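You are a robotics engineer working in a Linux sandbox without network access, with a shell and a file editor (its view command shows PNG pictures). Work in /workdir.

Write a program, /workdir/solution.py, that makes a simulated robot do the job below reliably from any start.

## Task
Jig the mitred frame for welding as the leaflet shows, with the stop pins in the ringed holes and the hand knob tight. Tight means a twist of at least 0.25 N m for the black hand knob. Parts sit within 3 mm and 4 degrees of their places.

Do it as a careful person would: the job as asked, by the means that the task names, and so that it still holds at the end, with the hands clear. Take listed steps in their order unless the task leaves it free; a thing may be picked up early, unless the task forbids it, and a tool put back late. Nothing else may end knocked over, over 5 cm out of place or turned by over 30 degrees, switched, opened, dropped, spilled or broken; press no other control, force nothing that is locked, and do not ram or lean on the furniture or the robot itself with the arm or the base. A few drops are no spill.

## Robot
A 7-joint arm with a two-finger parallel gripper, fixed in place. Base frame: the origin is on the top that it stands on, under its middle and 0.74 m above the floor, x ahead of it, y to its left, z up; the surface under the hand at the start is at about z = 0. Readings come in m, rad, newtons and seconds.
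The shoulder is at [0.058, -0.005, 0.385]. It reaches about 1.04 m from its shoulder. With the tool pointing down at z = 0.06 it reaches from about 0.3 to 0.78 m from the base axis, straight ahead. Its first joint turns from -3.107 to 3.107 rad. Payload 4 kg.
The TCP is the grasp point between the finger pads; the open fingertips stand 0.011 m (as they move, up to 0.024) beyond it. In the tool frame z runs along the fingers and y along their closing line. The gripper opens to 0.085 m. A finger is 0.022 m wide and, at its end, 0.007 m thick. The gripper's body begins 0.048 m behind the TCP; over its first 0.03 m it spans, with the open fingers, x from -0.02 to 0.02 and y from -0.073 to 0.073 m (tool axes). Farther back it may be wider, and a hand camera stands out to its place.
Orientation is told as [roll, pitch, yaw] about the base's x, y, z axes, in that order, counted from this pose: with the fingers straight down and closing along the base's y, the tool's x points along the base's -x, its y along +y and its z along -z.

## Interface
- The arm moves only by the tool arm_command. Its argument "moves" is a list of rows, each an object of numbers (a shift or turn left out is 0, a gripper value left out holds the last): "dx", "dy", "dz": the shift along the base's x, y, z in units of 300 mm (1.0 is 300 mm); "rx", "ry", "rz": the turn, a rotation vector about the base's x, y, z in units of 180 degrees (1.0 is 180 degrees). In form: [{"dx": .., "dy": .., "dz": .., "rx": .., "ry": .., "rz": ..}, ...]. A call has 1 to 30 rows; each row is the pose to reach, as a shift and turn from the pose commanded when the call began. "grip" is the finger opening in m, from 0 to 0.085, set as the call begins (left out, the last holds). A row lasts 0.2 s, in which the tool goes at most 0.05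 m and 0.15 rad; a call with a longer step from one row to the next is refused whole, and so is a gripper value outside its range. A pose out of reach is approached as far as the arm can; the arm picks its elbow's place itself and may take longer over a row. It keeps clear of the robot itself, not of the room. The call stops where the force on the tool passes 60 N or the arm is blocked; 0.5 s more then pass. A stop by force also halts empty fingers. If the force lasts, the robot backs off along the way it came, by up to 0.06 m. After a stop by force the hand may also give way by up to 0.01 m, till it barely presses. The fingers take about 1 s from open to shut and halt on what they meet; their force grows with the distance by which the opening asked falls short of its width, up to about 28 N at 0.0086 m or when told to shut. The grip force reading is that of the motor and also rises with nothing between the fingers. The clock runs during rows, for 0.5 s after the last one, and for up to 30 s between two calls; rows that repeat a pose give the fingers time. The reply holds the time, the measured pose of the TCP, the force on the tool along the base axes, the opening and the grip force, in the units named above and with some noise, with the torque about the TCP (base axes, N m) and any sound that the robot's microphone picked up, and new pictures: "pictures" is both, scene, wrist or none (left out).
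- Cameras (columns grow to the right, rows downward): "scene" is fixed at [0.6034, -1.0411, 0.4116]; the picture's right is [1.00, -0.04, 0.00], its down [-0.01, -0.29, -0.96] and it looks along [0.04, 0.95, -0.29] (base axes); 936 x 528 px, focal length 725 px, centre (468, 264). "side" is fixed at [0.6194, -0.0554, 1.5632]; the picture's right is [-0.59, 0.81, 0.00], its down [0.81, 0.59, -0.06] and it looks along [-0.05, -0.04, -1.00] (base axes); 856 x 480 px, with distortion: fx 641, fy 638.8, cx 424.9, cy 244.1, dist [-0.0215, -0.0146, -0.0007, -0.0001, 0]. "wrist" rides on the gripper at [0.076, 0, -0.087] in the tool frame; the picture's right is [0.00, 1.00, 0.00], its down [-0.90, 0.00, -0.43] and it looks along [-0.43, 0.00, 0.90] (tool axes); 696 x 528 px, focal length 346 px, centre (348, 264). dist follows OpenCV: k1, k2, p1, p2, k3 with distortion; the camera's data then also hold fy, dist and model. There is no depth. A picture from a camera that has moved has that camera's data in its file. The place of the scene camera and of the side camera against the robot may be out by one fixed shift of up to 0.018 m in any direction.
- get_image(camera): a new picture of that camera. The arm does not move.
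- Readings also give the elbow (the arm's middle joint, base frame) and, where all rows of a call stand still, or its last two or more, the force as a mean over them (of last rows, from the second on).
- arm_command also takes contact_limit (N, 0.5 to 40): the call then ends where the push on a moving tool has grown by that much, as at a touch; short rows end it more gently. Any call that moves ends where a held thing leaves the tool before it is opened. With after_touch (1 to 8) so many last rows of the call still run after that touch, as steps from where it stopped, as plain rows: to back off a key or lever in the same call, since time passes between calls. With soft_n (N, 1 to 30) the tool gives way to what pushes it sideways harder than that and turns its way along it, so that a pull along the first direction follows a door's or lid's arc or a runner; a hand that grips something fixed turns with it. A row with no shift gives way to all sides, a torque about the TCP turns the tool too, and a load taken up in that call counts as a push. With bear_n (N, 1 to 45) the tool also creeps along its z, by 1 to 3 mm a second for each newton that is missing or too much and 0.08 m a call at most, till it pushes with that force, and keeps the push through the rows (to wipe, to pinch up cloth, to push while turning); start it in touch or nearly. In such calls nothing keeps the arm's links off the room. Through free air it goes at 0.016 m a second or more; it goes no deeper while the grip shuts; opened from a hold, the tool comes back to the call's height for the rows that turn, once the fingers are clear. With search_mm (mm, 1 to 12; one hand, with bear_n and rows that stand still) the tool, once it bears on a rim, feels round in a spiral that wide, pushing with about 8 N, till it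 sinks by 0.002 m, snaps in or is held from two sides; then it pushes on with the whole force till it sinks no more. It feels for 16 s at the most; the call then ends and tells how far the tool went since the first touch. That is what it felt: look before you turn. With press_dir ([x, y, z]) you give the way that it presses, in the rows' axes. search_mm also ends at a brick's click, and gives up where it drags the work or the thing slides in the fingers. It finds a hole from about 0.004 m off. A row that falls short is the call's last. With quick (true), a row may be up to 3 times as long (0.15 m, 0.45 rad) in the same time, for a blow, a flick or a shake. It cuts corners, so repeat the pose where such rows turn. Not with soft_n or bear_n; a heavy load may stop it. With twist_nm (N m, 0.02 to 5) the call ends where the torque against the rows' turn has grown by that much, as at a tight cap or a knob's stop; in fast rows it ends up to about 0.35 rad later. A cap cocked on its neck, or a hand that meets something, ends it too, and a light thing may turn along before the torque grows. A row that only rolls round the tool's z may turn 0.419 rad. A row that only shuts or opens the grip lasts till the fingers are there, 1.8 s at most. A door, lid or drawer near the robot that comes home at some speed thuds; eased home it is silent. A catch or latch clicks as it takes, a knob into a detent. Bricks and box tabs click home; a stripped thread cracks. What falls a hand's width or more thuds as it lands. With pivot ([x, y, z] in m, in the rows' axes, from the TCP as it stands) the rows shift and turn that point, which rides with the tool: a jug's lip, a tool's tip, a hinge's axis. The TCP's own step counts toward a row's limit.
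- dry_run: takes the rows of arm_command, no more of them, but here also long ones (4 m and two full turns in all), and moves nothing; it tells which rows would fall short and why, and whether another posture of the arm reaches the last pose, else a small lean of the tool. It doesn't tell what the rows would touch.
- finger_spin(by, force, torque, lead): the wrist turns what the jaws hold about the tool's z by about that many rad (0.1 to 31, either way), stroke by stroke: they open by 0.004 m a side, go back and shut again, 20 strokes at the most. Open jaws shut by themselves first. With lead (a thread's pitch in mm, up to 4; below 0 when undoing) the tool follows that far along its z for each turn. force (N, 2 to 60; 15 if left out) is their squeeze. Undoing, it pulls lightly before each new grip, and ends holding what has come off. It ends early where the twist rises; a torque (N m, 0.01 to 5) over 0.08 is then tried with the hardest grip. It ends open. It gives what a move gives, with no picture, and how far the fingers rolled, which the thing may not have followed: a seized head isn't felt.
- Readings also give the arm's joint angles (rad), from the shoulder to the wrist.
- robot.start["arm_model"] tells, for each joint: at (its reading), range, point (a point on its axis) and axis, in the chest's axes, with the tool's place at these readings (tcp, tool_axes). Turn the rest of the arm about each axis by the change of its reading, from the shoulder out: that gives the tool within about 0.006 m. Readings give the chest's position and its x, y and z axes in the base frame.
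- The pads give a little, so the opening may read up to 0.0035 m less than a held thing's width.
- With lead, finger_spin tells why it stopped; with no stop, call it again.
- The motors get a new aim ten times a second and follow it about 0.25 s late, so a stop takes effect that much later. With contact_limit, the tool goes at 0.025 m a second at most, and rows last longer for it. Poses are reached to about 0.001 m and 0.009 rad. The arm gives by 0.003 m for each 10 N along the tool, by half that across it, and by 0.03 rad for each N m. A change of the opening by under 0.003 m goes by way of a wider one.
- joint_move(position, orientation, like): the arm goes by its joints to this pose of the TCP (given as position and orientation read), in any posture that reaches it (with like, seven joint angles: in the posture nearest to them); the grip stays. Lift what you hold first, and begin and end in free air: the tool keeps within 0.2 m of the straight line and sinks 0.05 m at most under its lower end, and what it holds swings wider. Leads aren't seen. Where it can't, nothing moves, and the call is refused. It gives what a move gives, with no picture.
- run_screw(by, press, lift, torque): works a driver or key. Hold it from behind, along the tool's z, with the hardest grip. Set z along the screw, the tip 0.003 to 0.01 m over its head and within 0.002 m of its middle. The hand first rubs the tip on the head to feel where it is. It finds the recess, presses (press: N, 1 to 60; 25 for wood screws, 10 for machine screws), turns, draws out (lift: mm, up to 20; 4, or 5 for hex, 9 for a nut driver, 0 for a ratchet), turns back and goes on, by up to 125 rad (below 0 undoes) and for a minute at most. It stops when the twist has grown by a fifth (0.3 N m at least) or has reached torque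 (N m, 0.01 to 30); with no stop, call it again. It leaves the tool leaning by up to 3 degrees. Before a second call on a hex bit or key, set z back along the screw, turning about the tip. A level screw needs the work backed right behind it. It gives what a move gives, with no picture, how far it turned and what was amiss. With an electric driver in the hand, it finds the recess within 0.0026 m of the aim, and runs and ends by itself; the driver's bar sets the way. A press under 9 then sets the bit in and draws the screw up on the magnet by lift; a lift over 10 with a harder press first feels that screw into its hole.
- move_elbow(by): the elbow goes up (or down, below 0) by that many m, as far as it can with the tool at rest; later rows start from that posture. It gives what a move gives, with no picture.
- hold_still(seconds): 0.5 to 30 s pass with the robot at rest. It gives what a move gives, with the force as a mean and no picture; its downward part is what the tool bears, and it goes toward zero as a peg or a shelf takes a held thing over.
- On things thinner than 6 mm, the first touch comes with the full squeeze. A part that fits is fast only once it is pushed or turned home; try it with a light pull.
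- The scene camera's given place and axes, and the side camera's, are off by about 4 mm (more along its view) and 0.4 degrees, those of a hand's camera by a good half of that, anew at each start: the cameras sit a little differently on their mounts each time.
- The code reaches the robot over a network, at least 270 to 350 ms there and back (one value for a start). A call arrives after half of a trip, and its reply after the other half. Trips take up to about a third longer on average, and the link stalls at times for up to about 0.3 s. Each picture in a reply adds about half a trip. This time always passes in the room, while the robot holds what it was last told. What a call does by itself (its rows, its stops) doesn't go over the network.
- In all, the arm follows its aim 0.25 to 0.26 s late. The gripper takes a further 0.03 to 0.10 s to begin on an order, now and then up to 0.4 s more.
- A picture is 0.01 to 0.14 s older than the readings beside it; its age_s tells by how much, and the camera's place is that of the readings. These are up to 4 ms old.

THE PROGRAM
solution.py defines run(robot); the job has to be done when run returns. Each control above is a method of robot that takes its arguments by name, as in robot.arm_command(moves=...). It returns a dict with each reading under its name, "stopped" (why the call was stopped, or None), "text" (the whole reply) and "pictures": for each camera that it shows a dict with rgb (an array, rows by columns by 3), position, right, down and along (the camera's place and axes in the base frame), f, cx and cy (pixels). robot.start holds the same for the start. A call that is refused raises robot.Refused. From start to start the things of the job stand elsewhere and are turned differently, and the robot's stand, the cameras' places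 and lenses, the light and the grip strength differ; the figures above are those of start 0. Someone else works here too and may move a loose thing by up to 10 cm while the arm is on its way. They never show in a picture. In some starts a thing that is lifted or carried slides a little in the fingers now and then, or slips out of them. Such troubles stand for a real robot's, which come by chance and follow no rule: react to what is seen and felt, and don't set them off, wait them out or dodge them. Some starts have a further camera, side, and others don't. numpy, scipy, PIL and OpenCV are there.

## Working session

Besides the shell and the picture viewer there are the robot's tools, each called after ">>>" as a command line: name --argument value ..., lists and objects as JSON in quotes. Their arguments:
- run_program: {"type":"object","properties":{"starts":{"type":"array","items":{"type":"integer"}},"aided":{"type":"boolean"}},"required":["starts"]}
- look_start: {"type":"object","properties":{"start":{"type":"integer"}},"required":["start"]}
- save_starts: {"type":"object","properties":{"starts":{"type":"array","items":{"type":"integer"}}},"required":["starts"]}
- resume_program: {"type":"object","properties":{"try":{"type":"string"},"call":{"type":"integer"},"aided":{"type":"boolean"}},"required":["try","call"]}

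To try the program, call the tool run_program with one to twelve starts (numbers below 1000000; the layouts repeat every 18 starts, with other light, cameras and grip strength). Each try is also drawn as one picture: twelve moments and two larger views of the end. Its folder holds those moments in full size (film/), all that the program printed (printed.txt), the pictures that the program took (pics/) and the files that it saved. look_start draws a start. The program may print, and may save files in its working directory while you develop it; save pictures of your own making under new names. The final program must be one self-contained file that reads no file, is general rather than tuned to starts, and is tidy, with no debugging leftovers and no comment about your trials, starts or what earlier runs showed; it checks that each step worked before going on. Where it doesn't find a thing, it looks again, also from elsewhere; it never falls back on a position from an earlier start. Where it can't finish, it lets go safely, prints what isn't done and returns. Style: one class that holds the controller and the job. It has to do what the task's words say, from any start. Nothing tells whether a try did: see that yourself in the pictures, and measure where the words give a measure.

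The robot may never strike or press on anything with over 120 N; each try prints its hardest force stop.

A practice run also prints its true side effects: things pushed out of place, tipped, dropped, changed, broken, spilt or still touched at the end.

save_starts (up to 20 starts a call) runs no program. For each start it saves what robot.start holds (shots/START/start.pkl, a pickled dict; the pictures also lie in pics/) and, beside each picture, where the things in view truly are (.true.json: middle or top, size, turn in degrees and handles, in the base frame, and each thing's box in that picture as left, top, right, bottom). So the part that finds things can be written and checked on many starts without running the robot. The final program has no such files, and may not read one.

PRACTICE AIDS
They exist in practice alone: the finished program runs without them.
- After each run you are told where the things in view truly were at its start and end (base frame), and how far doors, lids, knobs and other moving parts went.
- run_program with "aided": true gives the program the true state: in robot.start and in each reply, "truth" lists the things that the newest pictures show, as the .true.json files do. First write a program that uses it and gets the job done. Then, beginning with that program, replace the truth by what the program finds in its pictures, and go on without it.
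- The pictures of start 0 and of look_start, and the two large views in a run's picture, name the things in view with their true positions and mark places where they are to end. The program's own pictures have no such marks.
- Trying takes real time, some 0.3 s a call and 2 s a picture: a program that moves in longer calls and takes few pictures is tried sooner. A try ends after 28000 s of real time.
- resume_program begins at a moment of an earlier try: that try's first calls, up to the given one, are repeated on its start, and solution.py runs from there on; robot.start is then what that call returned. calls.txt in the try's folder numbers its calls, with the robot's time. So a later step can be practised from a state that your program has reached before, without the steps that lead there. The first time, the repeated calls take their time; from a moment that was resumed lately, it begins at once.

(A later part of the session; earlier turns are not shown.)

```bash
cd /workdir && diff -ru tmp/src_v8 src | head -400
```

```text
diff -ru tmp/src_v8/a_geometry.py src/a_geometry.py
--- tmp/src_v8/a_geometry.py	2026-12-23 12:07:14.102096685 +0000
+++ src/a_geometry.py	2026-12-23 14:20:14.596573445 +0000
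@@ -307,7 +307,7 @@
             ((0.055, 0.022), (0.009, 0.016), [pose @ turn(Y * np.pi / 2) for pose in EITHER_WAY])],
     'long': [((0.25, 0.025), (0.0245,), EITHER_WAY)],
     'short': [((0.15, 0.025), (0.0245,), EITHER_WAY)],
-    'bridge': [((0.168, 0.03), (0.0215,), [shift(z=0.017)]), ((0.168, 0.03), (0.0095,), [shift(z=0.005)]),
+    'bridge': [((0.168, 0.03), (0.0095,), [shift(z=0.005)]), ((0.168, 0.03), (0.0215,), [shift(z=0.017)]),
                ((0.168, 0.01), (0.0295,), [shift(z=0.015) @ turn(X * np.pi / 2)])],
     'knob': [((0.038, 0.038), (0.024,), [shift(z=0.014) @ spin for spin in spins(18)[:3]]
               + [spin @ shift(-0.005, 0, height) @ turn(Y * np.radians(tilt)) @ spins(12)[1]
@@ -316,6 +316,7 @@
 }
 PARTS = ('pin', 'long', 'short', 'bridge', 'knob')
 TUBES = ('long', 'short')
+BARS = (*TUBES, 'bridge')
 SEEN_IN_HAND = ('pin', 'bridge')
 LEVEL = (0.02, 0.02, 1e-5, 1e-4, 1e-4, 0.2)
 FREE = (0.02, 0.02, 0.004, 0.15, 0.15, 0.2)
diff -ru tmp/src_v8/b_vision.py src/b_vision.py
--- tmp/src_v8/b_vision.py	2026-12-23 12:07:14.102031674 +0000
+++ src/b_vision.py	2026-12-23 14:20:14.597448396 +0000
@@ -88,6 +88,14 @@
     return cast.sum(0) / np.maximum(np.abs(cast).sum(0), 1)
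 
 
+def overrun(views, ballots, kind, pose):
+    """How much of a part's colour goes on beyond its two ends. Pins may stand too close together to tell."""
+    core = MODELS[kind].core
+    way = unit(np.cross(pose[:3, 2], Z + 0.01 * X)) if kind == 'knob' else pose[:3, 0]
+    beyond = apply(pose, core.mean(0)) + np.outer((-1, 1), way) * np.ptp(core[:, 0]) * 0.85
+    return np.maximum(evidence(views, ballots, beyond), 0).mean() * (kind != 'pin')
+
+
 def ring_centres(view, height):
     """Where the yellow rings in a view lie, if they lie at that height."""
     contours, links = cv2.findContours(view.masks['brass'].astype(np.uint8), cv2.RETR_CCOMP, cv2.CHAIN_APPROX_NONE)
@@ -117,27 +125,34 @@
     return np.min(np.sum(polygon * outward, 1) - places[..., :2] @ outward.T, -1)
 
 
-def footprints(views, ballots, size, heights, area, near=None, cell=0.003):
-    """Yield level poses in the area, best first, at which a prism of that size and span of heights fits the votes."""
+def footprints(views, ballots, size, heights, area, near=None, cell=0.003, rise=0.0):
+    """Yield level poses in the area, best first, at which a prism of that size and span of heights fits the votes.
+
+    With a rise, the prism climbs by that much from one end to the other.
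+    """
     low, high = area.min(0), area.max(0)
     if near is not None:
         low, high = np.clip(near - 0.17, low, high), np.clip(near + 0.17, low, high)
     grid = lattice(low - size[0] / 2, high + size[0] / 2, cell)
-    found = np.min([evidence(views, ballots, np.insert(grid, 2, z, -1)) for z in heights], 0)
-    half = np.array(size) / 2
+    layers = [np.min([evidence(views, ballots, np.insert(grid, 2, z + lift, -1)) for z in heights], 0)
+              for lift in np.linspace(0, rise, 5 if rise else 1)]
+    half, found = np.array(size) / 2, np.vstack(layers).T
     stride = max(1, int(half[1] / cell / 4) + 1)
-    seeds = np.argwhere(cv2.blur(found, (2 * stride + 1,) * 2)[::stride, ::stride] > 0.3) * stride
+    seeds = np.argwhere(cv2.blur(layers[len(layers) // 2], (2 * stride + 1,) * 2)[::stride, ::stride] > 0.3) * stride
     seeds = seeds[inset(area, grid[seeds[:, 0], seeds[:, 1]]) > 0.035]
+
+    def votes_at(points, yaw):
+        layer = np.clip((points[:, 0] / size[0] + 0.5) * len(layers), 0, len(layers) - 1).astype(int)
+        return sample(found, seeds[:, None] + points @ turn(Z * yaw)[:2, :2].T / cell + np.outer(layer, (len(grid), 0)))
+
     along, across = np.linspace(-1, 1, 4 + int(half[0] / half[1])), np.linspace(-1, 1, 4)
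     inside = np.array(list(product(along, across))) * (half - min(0.35 * half[1], 0.007))
     around = np.array([(a, s) for a in along for s in (-1, 1)] + [(s, a) for a in 2 * list(across) for s in (-1, 1)])
     around = np.where(np.abs(around) == 1, around * (half + 0.008), around * half)
     yaws = np.linspace(0, np.pi, 1 if size[0] == size[1] else int(half[0] / 0.0025), endpoint=False)
-    scores = np.zeros((len(seeds), len(yaws)))
-    for i, yaw in enumerate(yaws):
-        axes = turn(Z * yaw)[:2, :2].T / cell
-        scores[:, i] = (sample(found.T, seeds[:, None] + inside @ axes).mean(1)
-                        - 0.7 * np.maximum(sample(found.T, seeds[:, None] + around @ axes), 0).mean(1))
+    yaws = np.r_[yaws, yaws + np.pi] if rise else yaws
+    scores = np.column_stack([votes_at(inside, yaw).mean(1) - 0.7 * np.maximum(votes_at(around, yaw), 0).mean(1)
+                              for yaw in yaws])
     places = grid[seeds[:, 0], seeds[:, 1]]
     while scores.size and scores.max() > 0.35:
         seed, i = np.unravel_index(scores.argmax(), scores.shape)
diff -ru tmp/src_v8/d_see.py src/d_see.py
--- tmp/src_v8/d_see.py	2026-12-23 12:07:14.102078424 +0000
+++ src/d_see.py	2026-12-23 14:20:14.595995954 +0000
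@@ -127,8 +127,20 @@
         lowest = apply(flat, MODELS[kind].skin)[:, 2].min() - self.table
         return shift(z=min(floors, key=lambda z: abs(z - lowest)) - lowest) @ flat
 
+    def propped(self, kind, pose):
+        """The pose that a level bar takes when it is let down on whatever stands beneath it."""
+        shape, slopes = MODELS[kind], np.linspace(-0.5, 0.5, 51)
+        run, heights = np.linspace(-0.48, 0.48, 25) * np.ptp(shape.skin[:, 0]), np.arange(0, 0.085, 0.002)
+        columns = apply(pose, np.outer(run, X))[:, None] * (1, 1, 0) + np.outer(heights + self.table, Z)
+        tops = np.max(heights * (distance(columns, self.solids()) < 0.001), 1)
+        lifts = np.max(tops - np.outer(slopes, run), 1)
+        rise = self.table + lifts.min() - apply(pose, shape.skin)[:, 2].min()
+        return moved(pose, np.r_[0, 0, rise, np.cross(pose[:3, 0], Z) * np.arctan(slopes[lifts.argmin()])])
+
     def sunk(self, kind, pose):
-        return apply(pose, MODELS[kind].skin)[:, 2].min() < self.table - 0.005
+        """Whether a pose reaches into the table. The low corner of a leaning tube may be the one that is cut off."""
+        cut = 0.025 * abs(pose[2, 0]) * (kind in TUBES)
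+        return apply(pose, MODELS[kind].skin)[:, 2].min() < self.table - 0.005 - cut
 
     def measure(self, views, kind, pose, screens, reach=0.007):
         """Fit a part as lying flat on what is under it, unless a tilted pose suits the pictures clearly better."""
@@ -191,20 +203,30 @@
                 for place, rest in product(islice(places, self.lacking(kind) + (2 if kind == 'knob' else 3)), rests):
                     yield shift(z=self.table + floor) @ place @ rest
 
+    def leaning(self, views, kind, near, level):
+        """Rough poses of a bar with one end up on something: by the plate, on it, or at one of these level poses."""
+        (size, heights, rests), poses = RESTS[kind][0], list(level)
+        for floor, margin in ((0, 0.15), (PLATE_TOP, 0.02)):
+            area = rectangle(self.plate, 0.175 + margin, 0.125 + margin)
+            ballots = self.ballots(views, MODELS[kind].colour, floor > 0)
+            places = footprints(views, ballots, size, np.add(heights, self.table + floor), area, near, rise=0.05)
+            poses += [place @ rest for place, rest in product(islice(places, 2), rests)]
+        return [pose for pose in (self.propped(kind, pose) for pose in poses) if abs(pose[2, 0]) > 0.05]
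+
     def seek(self, views, near=None, guesses=()):
         """Add to the model the parts that it lacks and that the views show, anywhere or near a place."""
         for kind in filter(self.lacking, PARTS):
-            shape, screens, finds = MODELS[kind], self.solids(), []
-            ballots, sifted = self.ballots(views, shape.colour), self.sifted(views, kind)
-            starts = [guess.pose for guess in guesses if guess.kind == kind] + list(self.candidates(views, kind, near))
+            screens, finds = self.solids(), []
+            ballots, sifted = self.ballots(views, MODELS[kind].colour), self.sifted(views, kind)
+            starts = list(self.candidates(views, kind, near))
+            starts += self.leaning(views, kind, near, starts) if kind in BARS else []
+            starts += [guess.pose for guess in guesses if guess.kind == kind]
             slots = [self.slot_pose(kind, slot) for slot in self.open_slots(kind)]
             starts += [pose for pose in slots if self.support(views, kind, pose)[0] > 0.8]
-            beyond = shape.core.mean(0) + np.outer((-1, 1), X * np.ptp(shape.core[:, 0]) * 0.85)
             for start in starts:
                 pose, share, seen = self.measure(sifted, kind, start, screens)
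-                share *= min(seen, 1)
-                overrun = np.maximum(evidence(views, ballots, apply(pose, beyond)), 0).mean() * (kind != 'pin')
-                finds.append((share * self.support(views, kind, pose)[0] - 0.6 * overrun, pose))
+                share *= min(seen, 1) * self.support(views, kind, pose)[0]
+                finds.append((share - 0.6 * overrun(views, ballots, kind, pose), pose))
             for merit, pose in sorted(finds, key=lambda find: -find[0]):
                 plain = kind in TUBES and pose[2, 3] < self.table + 0.02
                 if merit > (0.2 if plain else 0.4 if kind == 'knob' else 0.35) and self.admits(kind, pose):
diff -ru tmp/src_v8/g_job.py src/g_job.py
--- tmp/src_v8/g_job.py	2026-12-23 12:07:14.102144475 +0000
+++ src/g_job.py	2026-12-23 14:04:56.051690901 +0000
@@ -51,14 +51,21 @@
                        self.room([tool], hand_skin(width), solids) + 0.0003)
         return room if np.isfinite(strain(np.array([tool, way[-1]]))).all() else -1.0
 
-    def eased(self, tool, width, opening, solids):
-        """A grip shifted and turned a little about the pads, to where the hand has the most room."""
+    def eased(self, tool, width, opening, solids, carry):
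+        """A grip shifted and turned a little about the pads, to where the hand has the most room.
+
+        The arm must still be able to take the pose to which the move called carry brings it.
+        """
         def varied(change):
             return (tool @ PADS @ shift(0.004 * change[0], 0, 0.003 * change[1]) @ turn(change[2:] * (0.1, 0.15, 0.1))
                     @ inverse(PADS))
 
-        best = minimize(lambda change: -self.grip_room(varied(change), width, opening, solids), np.zeros(5),
-                        method='Nelder-Mead', bounds=[(-1, 1), (-0.4, 1), (-1, 1), (-1, 1), (-1, 1)],
+        def tightness(change):
+            able = np.isfinite(strain(carry @ varied(change)))
+            return -self.grip_room(varied(change), width, opening, solids) if able else 1.0
+
+        best = minimize(tightness, np.zeros(5), method='Nelder-Mead',
+                        bounds=[(-1, 1), (-0.4, 1), (-1, 1), (-1, 1), (-1, 1)],
                         options={'initial_simplex': 0.4 * np.eye(6, 5, -1), 'maxfev': 120})
         return varied(best.x), -best.fun
 
@@ -80,7 +87,8 @@
             elif room > -0.004 and targets.rough:
                 misses.append((0.0005 * costs[start, grip] - room, start, grip))
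         for _, start, grip in islice((miss for miss in sorted(misses) if targets.goal_for(miss[2]) is not None), 12):
-            tool, room = self.eased(tools[start, grip], how.widths[grip], how.openings[grip], solids)
+            carry = targets.goal_for(grip) @ inverse(starts[start])
+            tool, room = self.eased(tools[start, grip], how.widths[grip], how.openings[grip], solids, carry)
             if room > 0.0012:
                 yield starts[start], grip, tool, costs[start, grip]
 
```

```bash
cd /workdir/tmp && cat t43.py && cat t19.py && ls ../runs | tr '\n' ' ' && nproc
```

```text
# survey regression: python3 t43.py run...
from vw import *
import time
G=dv.load(); globals().update(G); np.set_printoptions(suppress=True,precision=1,linewidth=200)
for r in sys.argv[1:]:
    S=stream(r)
    if len(S)<15: continue
    J=state(G,S[14]); J.parts=[]
    for k in ('cradle','clutter','rack'): J.fixtures.pop(k,None)
    views=[view(G,r,it,J) for it in S[:14]]; t0=time.time()
    J.find_rack(views); J.seek(views)
    T=[t for it in S[:14] for t in it[5]]; bad=[]
    for p in J.parts:
        e=min((np.linalg.norm(t['centre']-p.pose[:3,3]) for t in T if p.kind in t['name'].split()),default=9)
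        if e>0.004 or p.share<0.5: bad.append(f'{p.kind} {e*1000:.0f}mm q{p.share:.2f}')
    print(r,len(J.parts),bad,f'{time.time()-t0:.1f}s',flush=True)
# replay inspections: python3 t19.py kind run...
from vw import *
import re,time
G=dv.load(); globals().update(G)
np.set_printoptions(suppress=True,precision=1,linewidth=200)
for r in sys.argv[2:]:
    S=stream(r)
    for line in open(f'/workdir/runs/{r}/dev.txt'):
        m=re.search(r'v(\d+)\] inspect ('+sys.argv[1]+r') \(([^)]*)\) ',line)
        if not m: continue
        n=int(m[1]); kind=m[2]; J=state(G,S[n-1])
        for p in J.parts: p.on_side=False; p.put_off=False
        part=min([p for p in J.parts if p.kind==kind],key=lambda p:np.linalg.norm(p.pose[:3,3]*1000-eval(m[3])))
        V=[view(G,r,S[k-1],J) for k in (n-1,n)]; it=iter(V)
        J.look_at=lambda *a,**k: next(it)
        t0=time.time(); f,_=J.inspect(part)
        if f is None: print(r,n,kind,'NOT FOUND'); continue
        t=true_pose(G,S[n-1],kind,f.pose)
        print(r,n,kind,f'q{f.share:.2f}','SIDE' if f.on_side else '','err',(f.pose[:3,3]-t['centre'])@f.pose[:3,:3]*1000,f'tilt {np.degrees(np.arccos(f.pose[2,2].clip(-1,1))):.0f}/',t['tilt'],f'{time.time()-t0:.1f}s')
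002_start1 003_start0 004_start1 005_start1 006_start1 007_start1 008_start1 009_start0 009_start4 009_start5 009_start7 010_start18 010_start19 010_start20 010_start21 010_start22 010_start23 010_start24 010_start25 010_start26 011_start19 011_start21 011_start22 011_start28 012_start21 012_start22 013_start21 013_start22 014_start18 014_start23 015_start36 015_start42 016_start36 016_start38 017_start38 017_start42 018_start54 018_start59 019_start77 019_start81 020_start37 020_start56 021_start56 022_start60 022_start70 023_start78 023_start83 024_start65 024_start66 025_start101 025_start102 026_start85 026_start87 027_start67 027_start71 028_start205 028_start212 029_start201 029_start204 029_start206 029_start214 030_start200 030_start203 030_start208 030_start209 030_start216 030_start217 031_start112 031_start117 031_start120 031_start121 031_start123 031_start125 2
```

```bash
cd /workdir && cat src/c_class.py src/d_see.py
```

```text
class Trouble(Exception):
    """A step didn't go as planned."""


class FrameJigger:
    """Drives the arm, keeps a model of the bench, and does the job."""

    def __init__(self, robot):
        self.robot = robot
        self.reading = robot.start
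        picture = robot.start['pictures']['wrist']
        axes = Rotation.from_matrix(np.column_stack([picture[k] for k in ('right', 'down', 'along')]))
        self.mount = inverse(self.pose) @ frame(axes.as_matrix(), picture['position'])
        self.tint = None
        self.plate = None
        self.table = 0.0
        self.fixtures = {'stand': STAND}
        self.parts = []
        self.counted = 0
        self.failures = []
        self.pushed = []
        self.doubts = []
        self.held = None
        self.hold = None
        self.width = None
        self.engaged = False
        self.scans = 0
        self.nudges = 0

    noted = noted2 = noted3 = lambda *a: None  #dev
    @property
    def pose(self):
        """The measured pose of the TCP."""
        axes = Rotation.from_euler('xyz', self.reading['orientation']).as_matrix()
        return frame(axes, self.reading['position']) @ DOWN

    # ------------------------------------------------------------ seeing

    def located(self, without=None):
        """The parts that lie at a known place, bar one."""
        return [part for part in self.parts if part is not without and part is not self.held and not part.lost]

    def part_solids(self, without=None):
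        return [solid for part in self.located(without) for solid in placed(part.pose, MODELS[part.kind].solids)]

    def solids(self, without=None):
        """All that is known to stand on the bench, bar one part."""
        return sum(self.fixtures.values(), []) + self.part_solids(without)

    def develop(self, view):
        """Give a view its camera pose, the mask of what the fingers leave clear, and its colour maps."""
        view.eye = view.hand @ self.mount
        view.clear = ~covered(view, placed(view.hand, finger_solids(view.opening)), 4)
        view.clear[[0, -1]] = view.clear[:, [0, -1]] = False
        plate = view.clear & covered(view, self.fixtures.get('plate', [])[:1], 0)
        view.masks, view.maps = colour_maps(view.rgb, self.tint, plate)

    def find_plate(self, views):
        """Match the pattern of the ringed holes to the rings in the views."""
        centres = np.reshape([centre for view in views for centre in ring_centres(view, PLATE_TOP)], (-1, 2))
        best = 3.0
        for yaw in np.radians(np.arange(0, 180, 1.5) if len(centres) else []):
            pattern = RINGED_HOLES @ turn(Z * yaw)[:2, :2].T
            places = (centres[:, None] - pattern).reshape(-1, 2)
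            misses = np.linalg.norm((places[:, None] + pattern)[:, :, None] - centres, axis=-1).min(-1)
            scores = np.exp(-(misses / 0.008) ** 2).sum(1)
            if scores.max() > best:
                best, pose = scores.max(), shift(*places[scores.argmax()], PLATE_TOP) @ turn(Z * yaw)
                self.plate = pose if pose[:2, 1] @ pose[:2, 3] > 0 else pose @ turn(Z * np.pi)
        if self.plate is None:
            raise Trouble('the plate was not found')

    def calibrate(self, views):
        """Refine the plate's pose and the camera's mounting together, on the rings."""
        spread, total = np.r_[0.01, 0.01, 0.002, 0.05, [0.002] * 3, [0.004] * 3], np.zeros(10)
        rings, screens = MODELS['plate'].hulls, STAND + self.fixtures.get('leaflet', [])
        for reach in (0.004, 0.003, 0.002, 0.0015, 0.0015):
            rows, misses, grains = [], [], []
            for view in views:
                points, directions, miss, grain, _ = edges(view, rings, 'ring', self.plate, reach, screens)
                axes = view.eye[:3, :3]
                rows.append(np.c_[directions, np.cross(points - self.plate[:3, 3], directions)[:, 2],
                                  -directions @ axes, -np.cross(points - view.eye[:3, 3], directions) @ axes])
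                misses.append(miss)
                grains.append(grain)
            step = robust_step(np.vstack(rows), np.hstack(misses), np.hstack(grains), reach, spread, total)
            total += step
            self.plate = moved(self.plate, np.r_[step[:3], 0, 0, step[3]])
            self.mount = self.mount @ shift(*step[4:7]) @ turn(step[7:])
            for view in views:
                view.eye = view.hand @ self.mount
        self.table = self.plate[2, 3] - PLATE_TOP
        self.fixtures['plate'] = placed(self.plate, MODELS['plate'].solids)

    def find_leaflet(self, views):
        """Find the leaflet, which leans behind the plate."""
        bench = self.plate @ shift(z=-PLATE_TOP)
        ballots = [votes(view, 'pale', STAND + self.fixtures['plate'], []) for view in views]
        ticks = np.linspace(-1, 1, 6)
        inside = np.array([(0.198 * x, 0.14 * y, 0) for x in ticks for y in ticks])
        around = np.array([(0.225 * x, 0.167 * y, 0) for x in ticks for y in ticks if max(abs(x), abs(y)) == 1])
        places = np.array(list(product(np.arange(-0.5, 0.5, 0.015), np.arange(0.15, 0.5, 0.015), [0])))
        guesses = []
        for yaw in np.radians(np.arange(-30, 31, 4)):
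            points = apply(turn(Z * yaw) @ LEAFLET_FACE, np.r_[inside, around])
            found = evidence(views, ballots, apply(bench, places[:, None] + points))
            scores = found[:, :len(inside)].mean(1) - found[:, len(inside):].mean(1)
            guesses.append((scores.max(), bench @ shift(*places[scores.argmax()]) @ turn(Z * yaw)))
        score, pose = max(guesses, key=lambda guess: guess[0])
        if score < 0.6:
            raise Trouble('the leaflet was not found')
        self.leaflet = fit(views, MODELS['leaflet'].hulls, 'pale', pose, LEVEL, 0.015, self.fixtures['plate'])[0]
        self.fixtures['leaflet'] = placed(self.leaflet, MODELS['leaflet'].solids)

    def find_bench(self, views):
        """Outline the table top. A wall rises from its edge behind the leaflet."""
        grid = np.insert(lattice((-0.3, -1.2), (1.3, 1.2), 0.01), 2, self.table, -1)
        ballots = [votes(view, 'table', [], self.solids()) for view in views]
        wood = cv2.morphologyEx(np.uint8(evidence(views, ballots, grid) > 0.3), cv2.MORPH_OPEN, np.ones((3, 3)))
        bench = self.plate @ shift(z=-PLATE_TOP)
        under = distance(grid, placed(bench, [box((-0.25, -0.2, -0.01), (0.25, 0.2, 0.01))])) < 0
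        labels = cv2.connectedComponents(wood | under)[1]
        top = grid[labels == labels[under][0]]
        self.bench = cv2.convexHull(np.float32(top[:, :2]))[:, 0]
        wall = apply(inverse(bench), top)[:, 1].max() - 0.01
        self.fixtures['wall'] = placed(bench, [box((-1.5, wall, 0), (1.5, wall + 0.3, 1.2))])

    def lookalikes(self, colour, without=None, rings=True):
        """What is known to have this colour, bar one part."""
        alike = ('black', 'steel', 'brass') if colour == 'black' else (colour,)
        solids = [solid for part in self.located(without) if MODELS[part.kind].colour in alike
                  for solid in placed(part.pose, MODELS[part.kind].solids)]
        if rings and colour in ('brass', 'black'):
            solids += placed(self.plate, [post(0.017, -0.001, 0, *hole) for hole in RINGED_HOLES])
        return solids

    def sifted(self, views, kind, without=None, rings=True):
        """The views less the places where a part would merge with a thing of its own colour. Tubes keep a dark seam."""
        if kind in TUBES:
            return views
        return [apart(view, self.lookalikes(MODELS[kind].colour, without, rings)) for view in views]

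    def ballots(self, views, colour, raised=False):
        """The views' votes for a further thing of this colour; the look of what is already known doesn't count."""
        fixed = [solid for name, solids in self.fixtures.items() if name != 'wall' and not raised for solid in solids]
        screens = fixed + self.part_solids()
        lookalikes = self.lookalikes(colour) + self.fixtures['leaflet'] + (STAND if raised else [])
        lookalikes += [] if colour in ('brass', 'red') else fixed
        mask = 'knob' if colour == 'black' else 'bright' if colour == 'steel' and raised else colour
        return [votes(view, mask, lookalikes, screens) for view in views]

    def measure_flat(self, views, kind, pose, screens):
        """Fit a part without changing its height or tilt."""
        shape = shape_at(kind, pose)
        pose, share, seen = fit(views, shape.hulls, shape.colour, pose, LEVEL, 0.005, screens)
        return by_mitres(views, kind, pose, screens) if kind in TUBES else pose, share, seen

    def grounded(self, kind, pose):
        """The nearest pose in which a part lies flat on something."""
        flat, floors = levelled(kind, pose), MODELS[kind].floors
        if distance(np.r_[pose[:2, 3], self.table + RACK_TOP / 2], self.fixtures.get('rack', [])) < 0:
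            floors += (RACK_TOP,)
        lowest = apply(flat, MODELS[kind].skin)[:, 2].min() - self.table
        return shift(z=min(floors, key=lambda z: abs(z - lowest)) - lowest) @ flat

    def propped(self, kind, pose):
        """The pose that a level bar takes when it is let down on whatever stands beneath it."""
        shape, slopes = MODELS[kind], np.linspace(-0.5, 0.5, 51)
        run, heights = np.linspace(-0.48, 0.48, 25) * np.ptp(shape.skin[:, 0]), np.arange(0, 0.085, 0.002)
        columns = apply(pose, np.outer(run, X))[:, None] * (1, 1, 0) + np.outer(heights + self.table, Z)
        tops = np.max(heights * (distance(columns, self.solids()) < 0.001), 1)
        lifts = np.max(tops - np.outer(slopes, run), 1)
        rise = self.table + lifts.min() - apply(pose, shape.skin)[:, 2].min()
        return moved(pose, np.r_[0, 0, rise, np.cross(pose[:3, 0], Z) * np.arctan(slopes[lifts.argmin()])])

    def sunk(self, kind, pose):
        """Whether a pose reaches into the table. The low corner of a leaning tube may be the one that is cut off."""
        cut = 0.025 * abs(pose[2, 0]) * (kind in TUBES)
        return apply(pose, MODELS[kind].skin)[:, 2].min() < self.table - 0.005 - cut

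    def measure(self, views, kind, pose, screens, reach=0.007):
        """Fit a part as lying flat on what is under it, unless a tilted pose suits the pictures clearly better."""
        shape = shape_at(kind, pose)
        if tumbled(kind, pose):
            free, kept = (fit(views, shape.hulls + [HUB], ('black', 'black', 'hub'), pose, spread, reach, screens)
                          for spread in (FREE, LEVEL))
            return free if free[1] > kept[1] + 0.15 and not self.sunk(kind, free[0]) else kept
        spread = PITCHED if kind in TUBES else FREE
        free = fit(views, shape.hulls, shape.colour, pose, spread, reach, screens, pose[:3, :3])
        flat = self.measure_flat(views, kind, self.grounded(kind, free[0]), screens)
        tilted = np.ptp(apply(free[0], shape.core) - apply(levelled(kind, free[0]), shape.core), axis=0).max() > 0.004
        better = flat[1] < 0.7 and free[1] > flat[1] + (0.15 if tilted else 0.3)
        return free if better and not self.sunk(kind, free[0]) else flat

    def shows_mitres(self, tube, views):
        """Whether a tube's mitres show where they should, or can't as both ends butt against other tubes."""
        mitres = MODELS[tube.kind].hulls
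        return (distance(apply(tube.pose, mitres[0]), self.part_solids(tube)).max() < 0.012
                or end_share(views, mitres, tube.pose, self.solids(tube)) > 0.55)

    def refit_tube(self, tube, views):
        """Fit a tube anew from many starts, also as lying on its side."""
        mitres, screens, fits = MODELS[tube.kind].hulls, self.solids(tube), []
        self.noted3(end_share(views, mitres, tube.pose, screens))  #dev
        looks = [(mitres, spin) for spin in spins(2)]
        looks += [([face(mitres[0][:, 0].max() - cut, 0.0113, 0.0123)], np.eye(4)) for cut in (0, 0.0226)]
        lies = [(self.grounded(tube.kind, tube.pose), LEVEL)]
        lies += [(tube.pose @ turn(Y * pitch), PITCHED) for pitch in (0, 0.2, -0.2)]
        for (hulls, spin), (lie, spread), slide in product(looks, lies, np.linspace(-0.036, 0.036, 7)):
            start = lie @ shift(slide) @ spin
            pose, share, _ = fit(views, hulls, 'steel', start, spread, 0.007, screens, start[:3, :3])
            if not self.sunk(tube.kind, pose):
                merit = share + 0.5 * end_share(views, hulls, pose, screens) + 0.1 * (spread is LEVEL)
                pose = self.grounded(tube.kind, pose) if abs(pose[2, 0]) < 0.05 else pose
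                fits.append((merit + 0.04 * (hulls is mitres), pose, hulls is not mitres))
        (_, tube.pose, tube.on_side), tube.slot = max(fits, key=lambda one: one[0]), None
        if not tube.on_side:
            tube.slot = self.slot_of(tube.kind, tube.pose)

    def lacking(self, kind):
        return MODELS[kind].count - sum(part.kind == kind for part in self.parts)

    def admits(self, kind, pose):
        """Whether the model lacks a part of this kind and has room for it at this pose."""
        core = apply(pose, MODELS[kind].core)
        taken = (distance(core, self.solids()) < 0) | blocked(pose[:3, 3] + Z, core, STAND)
        return self.lacking(kind) > 0 and taken.mean() < 0.3

    def candidates(self, views, kind, near):
        """Rough poses at which the votes suggest a part: on the table, the plate, the frame or the rack."""
        areas = [(self.bench, [0.0]),
                 (rectangle(self.plate, 0.196, 0.14), [z for z in MODELS[kind].floors if z >= PLATE_TOP])]
        areas += [(rectangle(pose, *half[:2] + 0.03), [RACK_TOP]) for pose, half, _ in self.fixtures.get('rack', ())]
        ballots = [self.ballots(views, MODELS[kind].colour, raised) for raised in (False, True)]
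        for area, floors in areas:
            for floor, (size, heights, rests) in product(floors, RESTS[kind]):
                places = footprints(views, ballots[floor > 0], size, np.add(heights, self.table + floor), area, near)
                places = (place for place in places if distance(place[:3, 3] + 0.08 * Z, STAND) > 0)
                for place, rest in product(islice(places, self.lacking(kind) + (2 if kind == 'knob' else 3)), rests):
                    yield shift(z=self.table + floor) @ place @ rest

    def leaning(self, views, kind, near, level):
        """Rough poses of a bar with one end up on something: by the plate, on it, or at one of these level poses."""
        (size, heights, rests), poses = RESTS[kind][0], list(level)
        for floor, margin in ((0, 0.15), (PLATE_TOP, 0.02)):
            area = rectangle(self.plate, 0.175 + margin, 0.125 + margin)
            ballots = self.ballots(views, MODELS[kind].colour, floor > 0)
            places = footprints(views, ballots, size, np.add(heights, self.table + floor), area, near, rise=0.05)
            poses += [place @ rest for place, rest in product(islice(places, 2), rests)]
        return [pose for pose in (self.propped(kind, pose) for pose in poses) if abs(pose[2, 0]) > 0.05]

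    def seek(self, views, near=None, guesses=()):
        """Add to the model the parts that it lacks and that the views show, anywhere or near a place."""
        for kind in filter(self.lacking, PARTS):
            screens, finds = self.solids(), []
            ballots, sifted = self.ballots(views, MODELS[kind].colour), self.sifted(views, kind)
            starts = list(self.candidates(views, kind, near))
            starts += self.leaning(views, kind, near, starts) if kind in BARS else []
            starts += [guess.pose for guess in guesses if guess.kind == kind]
            slots = [self.slot_pose(kind, slot) for slot in self.open_slots(kind)]
            starts += [pose for pose in slots if self.support(views, kind, pose)[0] > 0.8]
            for start in starts:
                pose, share, seen = self.measure(sifted, kind, start, screens)
                share *= min(seen, 1) * self.support(views, kind, pose)[0]
                finds.append((share - 0.6 * overrun(views, ballots, kind, pose), pose))
            for merit, pose in sorted(finds, key=lambda find: -find[0]):
                plain = kind in TUBES and pose[2, 3] < self.table + 0.02
                if merit > (0.2 if plain else 0.4 if kind == 'knob' else 0.35) and self.admits(kind, pose):
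                    share, seen = self.support(self.sifted(views, kind, rings=False), kind, pose)
                    if share > (0.75 if merit > 0.35 else 0.88) and seen > 0.4:
                        self.parts.append(SimpleNamespace(kind=kind, pose=pose, slot=self.slot_of(kind, pose),
                                                          lost=False, put_off=False, on_side=False))
                        self.parts[-1].share = merit  #dev
        for part in self.parts:
            if part.kind == 'bridge' and 0.013 < part.pose[2, 3] - self.table < 0.021 and part.pose[2, 2] > 0.99:
                self.fixtures.setdefault('cradle', placed(part.pose, CRADLE))

    def support(self, views, kind, pose, without=None):
        """The share of a part's visible core that has its colour at this pose, and how many views' worth is visible."""
        def hits(colour, core, own=()):
            core, screens, found = apply(pose, core), self.solids(without) + placed(pose, own), []
            for view in views:
                pixels = project(view, core)[0]
                visible = sample(view.clear, pixels) & ~blocked(view.eye[:3, 3], core, screens)
                found += list(sample(view.masks[colour], pixels)[visible])
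            return found

        shape = shape_at(kind, pose)
        found = hits(shape.colour, shape.core, shape.solids[1:] if tumbled(kind, pose) else ())
        hub = hits('hub', lathe((0.0075, -0.012), (0.0075, -0.007)), shape.solids[:1]) if tumbled(kind, pose) else []
        return min(np.mean(found or 0), np.mean(hub + [True] * 10)), len(found) / len(shape.core)

    def find_rack(self, views):
        """Find the brown block that the pins are kept in."""
        shape, ballots = MODELS['rack'], self.ballots(views, 'brown')
        for place in islice(footprints(views, ballots, (0.165, 0.11), [RACK_TOP], self.bench, cell=0.005), 3):
            pose, share, _ = fit(views, shape.hulls, 'brown', shift(z=self.table) @ place, LEVEL, 0.012, self.solids())
            if share > 0.35:
                self.fixtures['rack'] = placed(pose, shape.solids)
                return

    def find_clutter(self, views):
        """Box whatever else lies on the table, so that it is left alone."""
        grid = np.insert(lattice(self.bench.min(0), self.bench.max(0), 0.004), 2, self.table + 0.008, -1)
        ballots = [votes(view, 'table', [], STAND) for view in views]
        other = ((evidence(views, ballots, grid) < -0.9) & (inset(self.bench, grid) > 0.03)
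                 & (distance(grid, self.solids()) > 0.05))
        count, labels = cv2.connectedComponents(cv2.morphologyEx(np.uint8(other), cv2.MORPH_OPEN, np.ones((3, 3))))
        self.fixtures['clutter'] = []
        for blob in (grid[labels == label] for label in range(1, count)):
            centre, size, angle = cv2.minAreaRect(np.float32(blob[:, :2]))
            if len(blob) > 40 and max(size) < 0.2:
                pose = shift(*centre, self.table + 0.011) @ turn(Z * np.radians(angle))
                self.fixtures['clutter'].append((pose, np.r_[np.divide(size, 2) + 0.004, 0.011], 0.0))
```

```bash
cd /workdir/tmp && (timeout 560 python3 t43.py 019_start77 019_start81 020_start37 020_start56 022_start60 022_start70 023_start78 023_start83 024_start65 024_start66 025_start101 025_start102 > ra.txt 2>&1 & timeout 560 python3 t43.py 026_start85 026_start87 027_start67 027_start71 031_start112 031_start117 031_start120 031_start121 031_start123 031_start125 > rb.txt 2>&1; wait); cat ra.txt rb.txt
```

```text
019_start77 12 [] 137.3s
019_start81 12 [] 24.5s
020_start37 12 [] 23.2s
020_start56 12 [] 23.0s
022_start60 12 [] 49.7s
022_start70 12 [] 21.9s
023_start78 12 [] 30.5s
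023_start83 12 [] 22.0s
024_start65 12 [] 21.7s
024_start66 12 [] 34.1s
025_start101 12 [] 24.5s
025_start102 12 [] 49.8s
026_start85 12 [] 53.7s
026_start87 12 [] 44.4s
027_start67 12 [] 48.1s
027_start71 12 [] 22.7s
031_start112 12 [] 87.8s
031_start117 12 [] 34.6s
031_start120 12 [] 42.6s
031_start121 12 [] 29.2s
031_start123 12 [] 24.7s
031_start125 12 [] 26.7s
```

```bash
cd /workdir && cat src/e_move.py src/f_look.py
```

```text
    # ------------------------------------------------------------ moving

    def call(self, control, **arguments):
        """Use one of the robot's controls and keep its readings. Gives why it was stopped, if it was."""
        try:
            self.reading = getattr(self.robot, control)(**arguments)
        except self.robot.Refused as refusal:
            raise Trouble(f'{control} was refused: {refusal}') from None
        stopped = self.reading['stopped']
        if self.held and ('left the tool' in (stopped or '') or not self.grips(self.held)):
            part, self.held = self.held, None
            part.pose, part.lost = self.pose @ self.hold, True
            raise Trouble(f'the {part.kind} slipped from the fingers')
        if control != 'move_elbow' and any(key.startswith('out of reach') for key in self.reading):
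            raise Trouble('the arm fell short')
        return stopped

    def grips(self, part):
        return abs(self.reading['width'] - self.width) < HANDLING[part.kind].play

    def rows(self, poses):
        """The rows that lead through these poses; turns go on past half a circle without a jump."""
        steps = np.array([difference(self.pose, pose) for pose in poses])
        for last, step in zip(steps[:, 3:], steps[1:, 3:]):
            if np.linalg.norm(step - last) > np.pi:
                step -= 2 * np.pi * unit(step)
        steps /= np.repeat((0.3, np.pi), 3)
        return [dict(zip(('dx', 'dy', 'dz', 'rx', 'ry', 'rz'), row)) for row in steps.tolist()]

    def follow(self, poses, **options):
        return self.call('arm_command', moves=self.rows(poses), **options)

    def line(self, target, stride=0.015, **options):
        """Go straight to a pose near by. Gives why the move was stopped, if it was."""
        step, count = difference(self.pose, target), min(1 + int(effort(self.pose, target) / stride), 29)
        return self.follow([moved(self.pose, step * min(i / count, 1)) for i in range(1, max(count, 2) + 1)], **options)

    def settle(self, target, tolerance=0.0007):
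        """Trim away the arm's tracking error."""
        for gain in (1.0, 0.8, 0.7, 0.6, 0.6):
            error = difference(self.pose, target)
            if np.linalg.norm(error * (1, 1, 0.5, 0.06, 0.06, 0.08)) < tolerance:
                return
            self.line(moved(self.pose, gain * error))

    def creep(self, target):
        """Go to a pose by a way that should be free, and stop at any touch."""
        while True:
            share = min(1.0, 0.022 / max(effort(self.pose, target), 1e-6))
            if self.line(moved(self.pose, difference(self.pose, target) * share), contact_limit=6):
                return effort(self.pose, target) < 0.003
            if share == 1.0:
                return True

    def open_to(self, opening):
        self.follow([self.pose] * 2, grip=opening)

    def moving_points(self, opening=None):
        """The skin of the hand and of what it holds, in the tool frame."""
        points = hand_skin(round(self.reading['width'] if opening is None else opening, 3))
        if self.held:
            points = np.r_[points, np.insert(apply(self.hold, MODELS[self.held.kind].skin), 3, 0, 1)]
        return points

    def room(self, poses, points, solids):
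        """The least clearance of points that ride through these poses."""
        cloud = np.vstack([np.c_[apply(pose, points[:, :3]), points[:, 3]] for pose in poses])
        return clearance(cloud, solids, self.table)

    def route(self, target, points):
        """The polar corners of a free way to the target: up, round the robot, and down. None if there is none."""
        start, end, solids = polar(self.pose), polar(target), self.solids()
        tightest = min(self.room([self.pose], points, solids), self.room([target], points, solids))
        if effort(self.pose, target) < 0.02 and tightest > 0:
            return np.array([start, end])
        for extra, tucked in product((0, 0.02, 0.04, 0.07, 0.11, 0.16, 0.22, 0.28), range(3)):
            stops = np.array([start, start, start, end, end, end])
            stops[1:5, 2] = max(start[2], end[2]) + extra
            if tucked:
                stops[2:4, 1], stops[2:4, 3:5] = np.clip(min(start[1], end[1]), 0.3, 0.36), 0
            if tucked > 1:
                stops[[1, 4], 1] = np.clip(stops[[1, 4], 1], 0.29, 0.69)
            legs = [leg(a, b, 0.016) for a, b in zip(stops, stops[1:])]
            if (np.isfinite(strain(np.array(sum(legs[1:], []))[::-1][:-4])).all()
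                    and self.room(sum(legs[1:4], []), points, solids) > 0.012
                    and self.room(legs[0] + legs[4], points, solids) > min(0.008, tightest - 0.001)):
                return stops
        return None

    def sweep(self, stops, **options):
        """Drive through polar corners, easing into each."""
        stride, batch = (0.034 if self.held else 0.043), []
        for start, end in zip(stops, stops[1:]):
            pieces = np.linspace(start, end, 2 + len(leg(start, end, stride, True)) // 26)
            for poses in (leg(a, b, stride, True) for a, b in zip(pieces, pieces[1:]) if np.abs(a - b).max() > 1e-4):
                if len(batch) + len(poses) > 28:
                    self.drive(batch, **options)
                    batch = []
                batch += poses
        self.drive(batch or [self.pose], **options)

    def drive(self, poses, **options):
        stopped = self.follow(poses + poses[-1:], **options)
        if stopped:
            raise Trouble(f'a free move was stopped: {stopped}')

    def travel(self, target, opening=None):
        """Go by a free way to a pose, and bring the fingers to an opening meanwhile."""
        points = np.r_[self.moving_points(), self.moving_points(opening)] if opening else self.moving_points()
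        stops = self.route(target, points)
        if stops is None:
            raise Trouble('no free way was found')
        self.sweep(stops, **({} if opening is None else {'grip': opening}))

    def feasible(self, stops):
        """Whether the robot itself expects to get through these polar places."""
        poses = [pose for a, b in zip([polar(self.pose), *stops], stops) if np.abs(a - b).max() > 1e-4
                 for pose in leg(a, b, 0.12)]
        try:
            return not poses or 'would fall short' not in self.robot.dry_run(moves=self.rows(poses[:30]))
        except self.robot.Refused:
            return True

    def unwind(self, place):
        """Rise over everything and go by the joints to a high polar place, with the elbow up and the wrist unturned."""
        rise = polar(self.pose)
        rise[2] = place[2]
        rise[1], rise[3:5] = np.clip(rise[1], 0.26, 0.6), rise[3:5] * (rise[3] > 0)
        self.line(shift(z=np.clip(0.2 - self.pose[2, 3], 0, 0.1)) @ self.pose, 0.03)
        with suppress(Trouble):
            self.sweep([polar(self.pose), rise], grip=0.0)
        pose = from_polar(*place)
        if self.call('joint_move', position=pose[:3, 3].tolist(), like=[float(place[0]), 0.1, 0, 1.9, 0, 1.1, 0],
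                     orientation=Rotation.from_matrix((pose @ DOWN)[:3, :3]).as_euler('xyz').tolist()):
            raise Trouble('the arm could not unwind')

    def keep_posture(self):
        """Keep the elbow up and the wrist unturned, as the reach is reckoned for that."""
        if abs(np.prod(np.sin(self.reading['joint angles'][1:3]))) > 0.2:
            self.call('move_elbow', by=0.2)
        joints = self.reading['joint angles']
        if abs(joints[4]) > 1.9 or abs(joints[2]) > 1.6:
            self.unwind([np.clip(polar(self.pose)[0], -1.1, 1.1), 0.34, 0.375, 0, 0, 0])

    # ------------------------------------------------------------ looking

    def take_view(self):
        self.follow([self.pose], pictures='wrist')
        picture = self.reading['pictures']['wrist']
        view = SimpleNamespace(rgb=picture['rgb'], hand=self.pose, f=picture['f'],
                               centre=np.array([picture['cx'], picture['cy']]), opening=self.reading['width'])
        if self.tint is not None:
            self.develop(view)
        return view

    def look_at(self, points, span, earlier=(), part=None, rolls=np.radians(np.arange(-135, 136, 45))):
        """Take a view of the points from that far, and from a side that the earlier views lack.

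        A bar's sides lie across it. A loose part that can't be looked at is given up as a false find.
        """
        centre, solids, options = points.mean(0), self.solids(part), []
        _, extents, axes = np.linalg.svd(points - centre, full_matrices=False)
        across = np.eye(3) - np.outer(axes[0], axes[0]) * (extents[0] > 4 * extents[1])
        leans = [(0, 0), (0.55, 0), (0.7, 0), (-0.55, 0)] + [0.33 * spin[:2, 0] for spin in spins(8)]
        for lean, roll in product(leans, rolls):
            eye = from_polar(heading(centre - SHOULDER), 0, 0, *lean, roll) @ self.mount
            ray = eye[:3, :3] @ unit(Z - 0.15 * Y)
            eye[:3, 3] = centre - span * ray
            tool = eye @ inverse(self.mount)
            if np.isfinite(strain(tool)):
                x, y, z = apply(inverse(eye), points).T
                hidden = (blocked(eye[:3, 3], points, solids + placed(tool, finger_solids(self.reading['width'])))
                          | (np.abs(x) > 0.93 * z) | (np.abs(y) > 0.7 * z))
                alike = sum(np.exp((unit(across @ ray) @ unit(across @ (centre - view.eye[:3, 3])) - 1) / 0.1)
                            for view in earlier)
                travel = effort(self.pose, tool) + abs(polar(tool)[5] - polar(self.pose)[5]) / 6
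                cost = travel + 0.4 * strain(tool) + 1.5 * (1 + ray[2]) + 3 * hidden.mean() + 1.5 * alike
                options.append((cost, tool))
        for _, tool in sorted(options, key=itemgetter(0))[:25]:
            if self.room([tool], self.moving_points(), self.solids()) > 0.02:
                stops = self.route(tool, self.moving_points())
                if stops is not None and self.feasible(stops):
                    self.sweep(stops)
                    return self.take_view()
        if part and part.slot is None:
            self.forget(part)
        raise Trouble('no place to look from was found')

    def scan(self):
        """Take views all round the bench from above anything that stands on it, each time from other places."""
        side = 1 if self.pose[1, 3] > 0 else -1
        azimuths, rings = SCANS[self.scans % len(SCANS)]
        places = [np.array([sense * side * azimuth, *ring, 0, 0])
                  for ring, sense in zip(rings, (-1, 1)) for azimuth in np.radians(azimuths)]
        self.scans += 1
        self.unwind(places[0])
        views = []
        for place in places:
            self.sweep([polar(self.pose), place])
            views.append(self.take_view())
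        return views

    def survey(self):
        """Build the model of the bench."""
        self.parts, self.fixtures = [], {'stand': STAND}
        views = self.scan()
        self.tint = table_tint([view.rgb for view in views])
        for view in views:
            self.develop(view)
        self.find_plate(views)
        self.calibrate(views)
        self.find_leaflet(views)
        self.find_bench(views)
        rings = apply(self.plate, np.insert(RINGED_HOLES, 2, 0, 1))
        for roll in np.radians((120, 40, -40, -120)):
            views.append(self.look_at(rings, 0.29, rolls=[roll, 0.75 * roll]))
        self.calibrate(views)
        self.find_rack(views)
        self.seek(views)
        self.counted = len(self.parts)
        if any(map(self.lacking, PARTS)):
            self.search()
        if not any(map(self.lacking, PARTS)):
            self.find_clutter(views)

    def forget(self, part):
        self.parts = [other for other in self.parts if other is not part]

    def doubtful(self, views, part):
        """Whether the views show a part's place, and its colour or its outline isn't there."""
        share, seen = self.support(views, part.kind, part.pose, part)
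        if seen < 0.5 or share < 0.6:
            return seen >= 0.5
        shape, sifted = shape_at(part.kind, part.pose), self.sifted(views, part.kind, part)
        pose, share, seen = fit(sifted, shape.hulls, shape.colour, part.pose, LEVEL, 0.003, self.solids(part))
        return seen > 1 and (share < 0.45 or effort(pose, part.pose) > 0.005)

    def revise(self, views, near=None, guesses=()):
        """Find anew the loose parts that seem to have been moved, and those that the model lacks. Gives the finds."""
        doubted = [part for part in self.loose() if not part.lost and self.doubtful(views, part)]
        for part in doubted:
            self.forget(part)
        known = len(self.parts)
        self.seek(views, near, [*guesses, *doubted])
        finds = self.parts[known:]
        for part in doubted:
            if self.admits(part.kind, part.pose) and self.support(views, part.kind, part.pose)[0] > 0.6:
                self.parts.append(part)
        return finds

    def inspect(self, part):
        """Look at a part's place from two sides and find anew what lies there.

        Gives the part as it was found, or None, and the views.
        """
        shape, views = MODELS[part.kind], []
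        points = apply(part.pose, np.vstack(shape.hulls))
        if part.lost:
            points = np.r_[points[:, :2].mean(0), self.table + 0.03] + face(0.08, 0.08, 0)
        for _ in range(2):
            views.append(self.look_at(points, 0.3 if part.lost else 0.2 + 0.3 * np.ptp(shape.skin[:, 0]), views, part))
        self.forget(part)
        found = min((other for other in self.revise(views, part.pose[:2, 3], [part]) if other.kind == part.kind),
                    key=lambda other: np.linalg.norm(other.pose[:3, 3] - part.pose[:3, 3]), default=None)
        if found and found.kind in TUBES and not self.shows_mitres(found, views):
            self.refit_tube(found, views)
        return found, views

    def search(self):
        """Look all over the bench for the parts that are missing."""
        self.revise(self.scan())
        self.counted = len(self.parts)

    def see_held(self):
        """Measure whether the held part has slid or swung between the fingers."""
        kind, shape = self.held.kind, shape_at(self.held.kind, self.pose @ self.hold)
        view, = self.sifted([self.take_view()], kind)
        hulls = [apply(inverse(PADS) @ self.hold, hull) for hull in shape.hulls]
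        pads, best, merit = self.pose @ PADS, None, 0.4
        swung = [(pads @ shift(slide) @ turn(Y * swing), IN_HAND, pads[:3, :3])
                 for slide, swing in product((0, 0.007, -0.007), np.radians((0, 12, -12, 28, -28)))]
        sagged = [(shift(z=-sag) @ pads, SAGGING, np.eye(3)) for sag in (0.007, 0.016)]
        for start, spread, axes in swung[:1] + sagged + swung[1:]:
            pose, share, _ = fit([view], hulls, shape.colour, start, spread, 0.005, (), axes)
            share *= self.support([view], kind, pose @ inverse(PADS) @ self.hold)[0]
            if share > merit:
                best, merit = inverse(self.pose) @ pose, share + 0.1
        self.noted2(best, merit)  #dev
        if best is not None and np.any(np.abs(difference(PADS, best)[[0, 2, 4]]) > (0.0015, 0.002, 0.05)):
            self.hold = best @ inverse(PADS) @ self.hold
```

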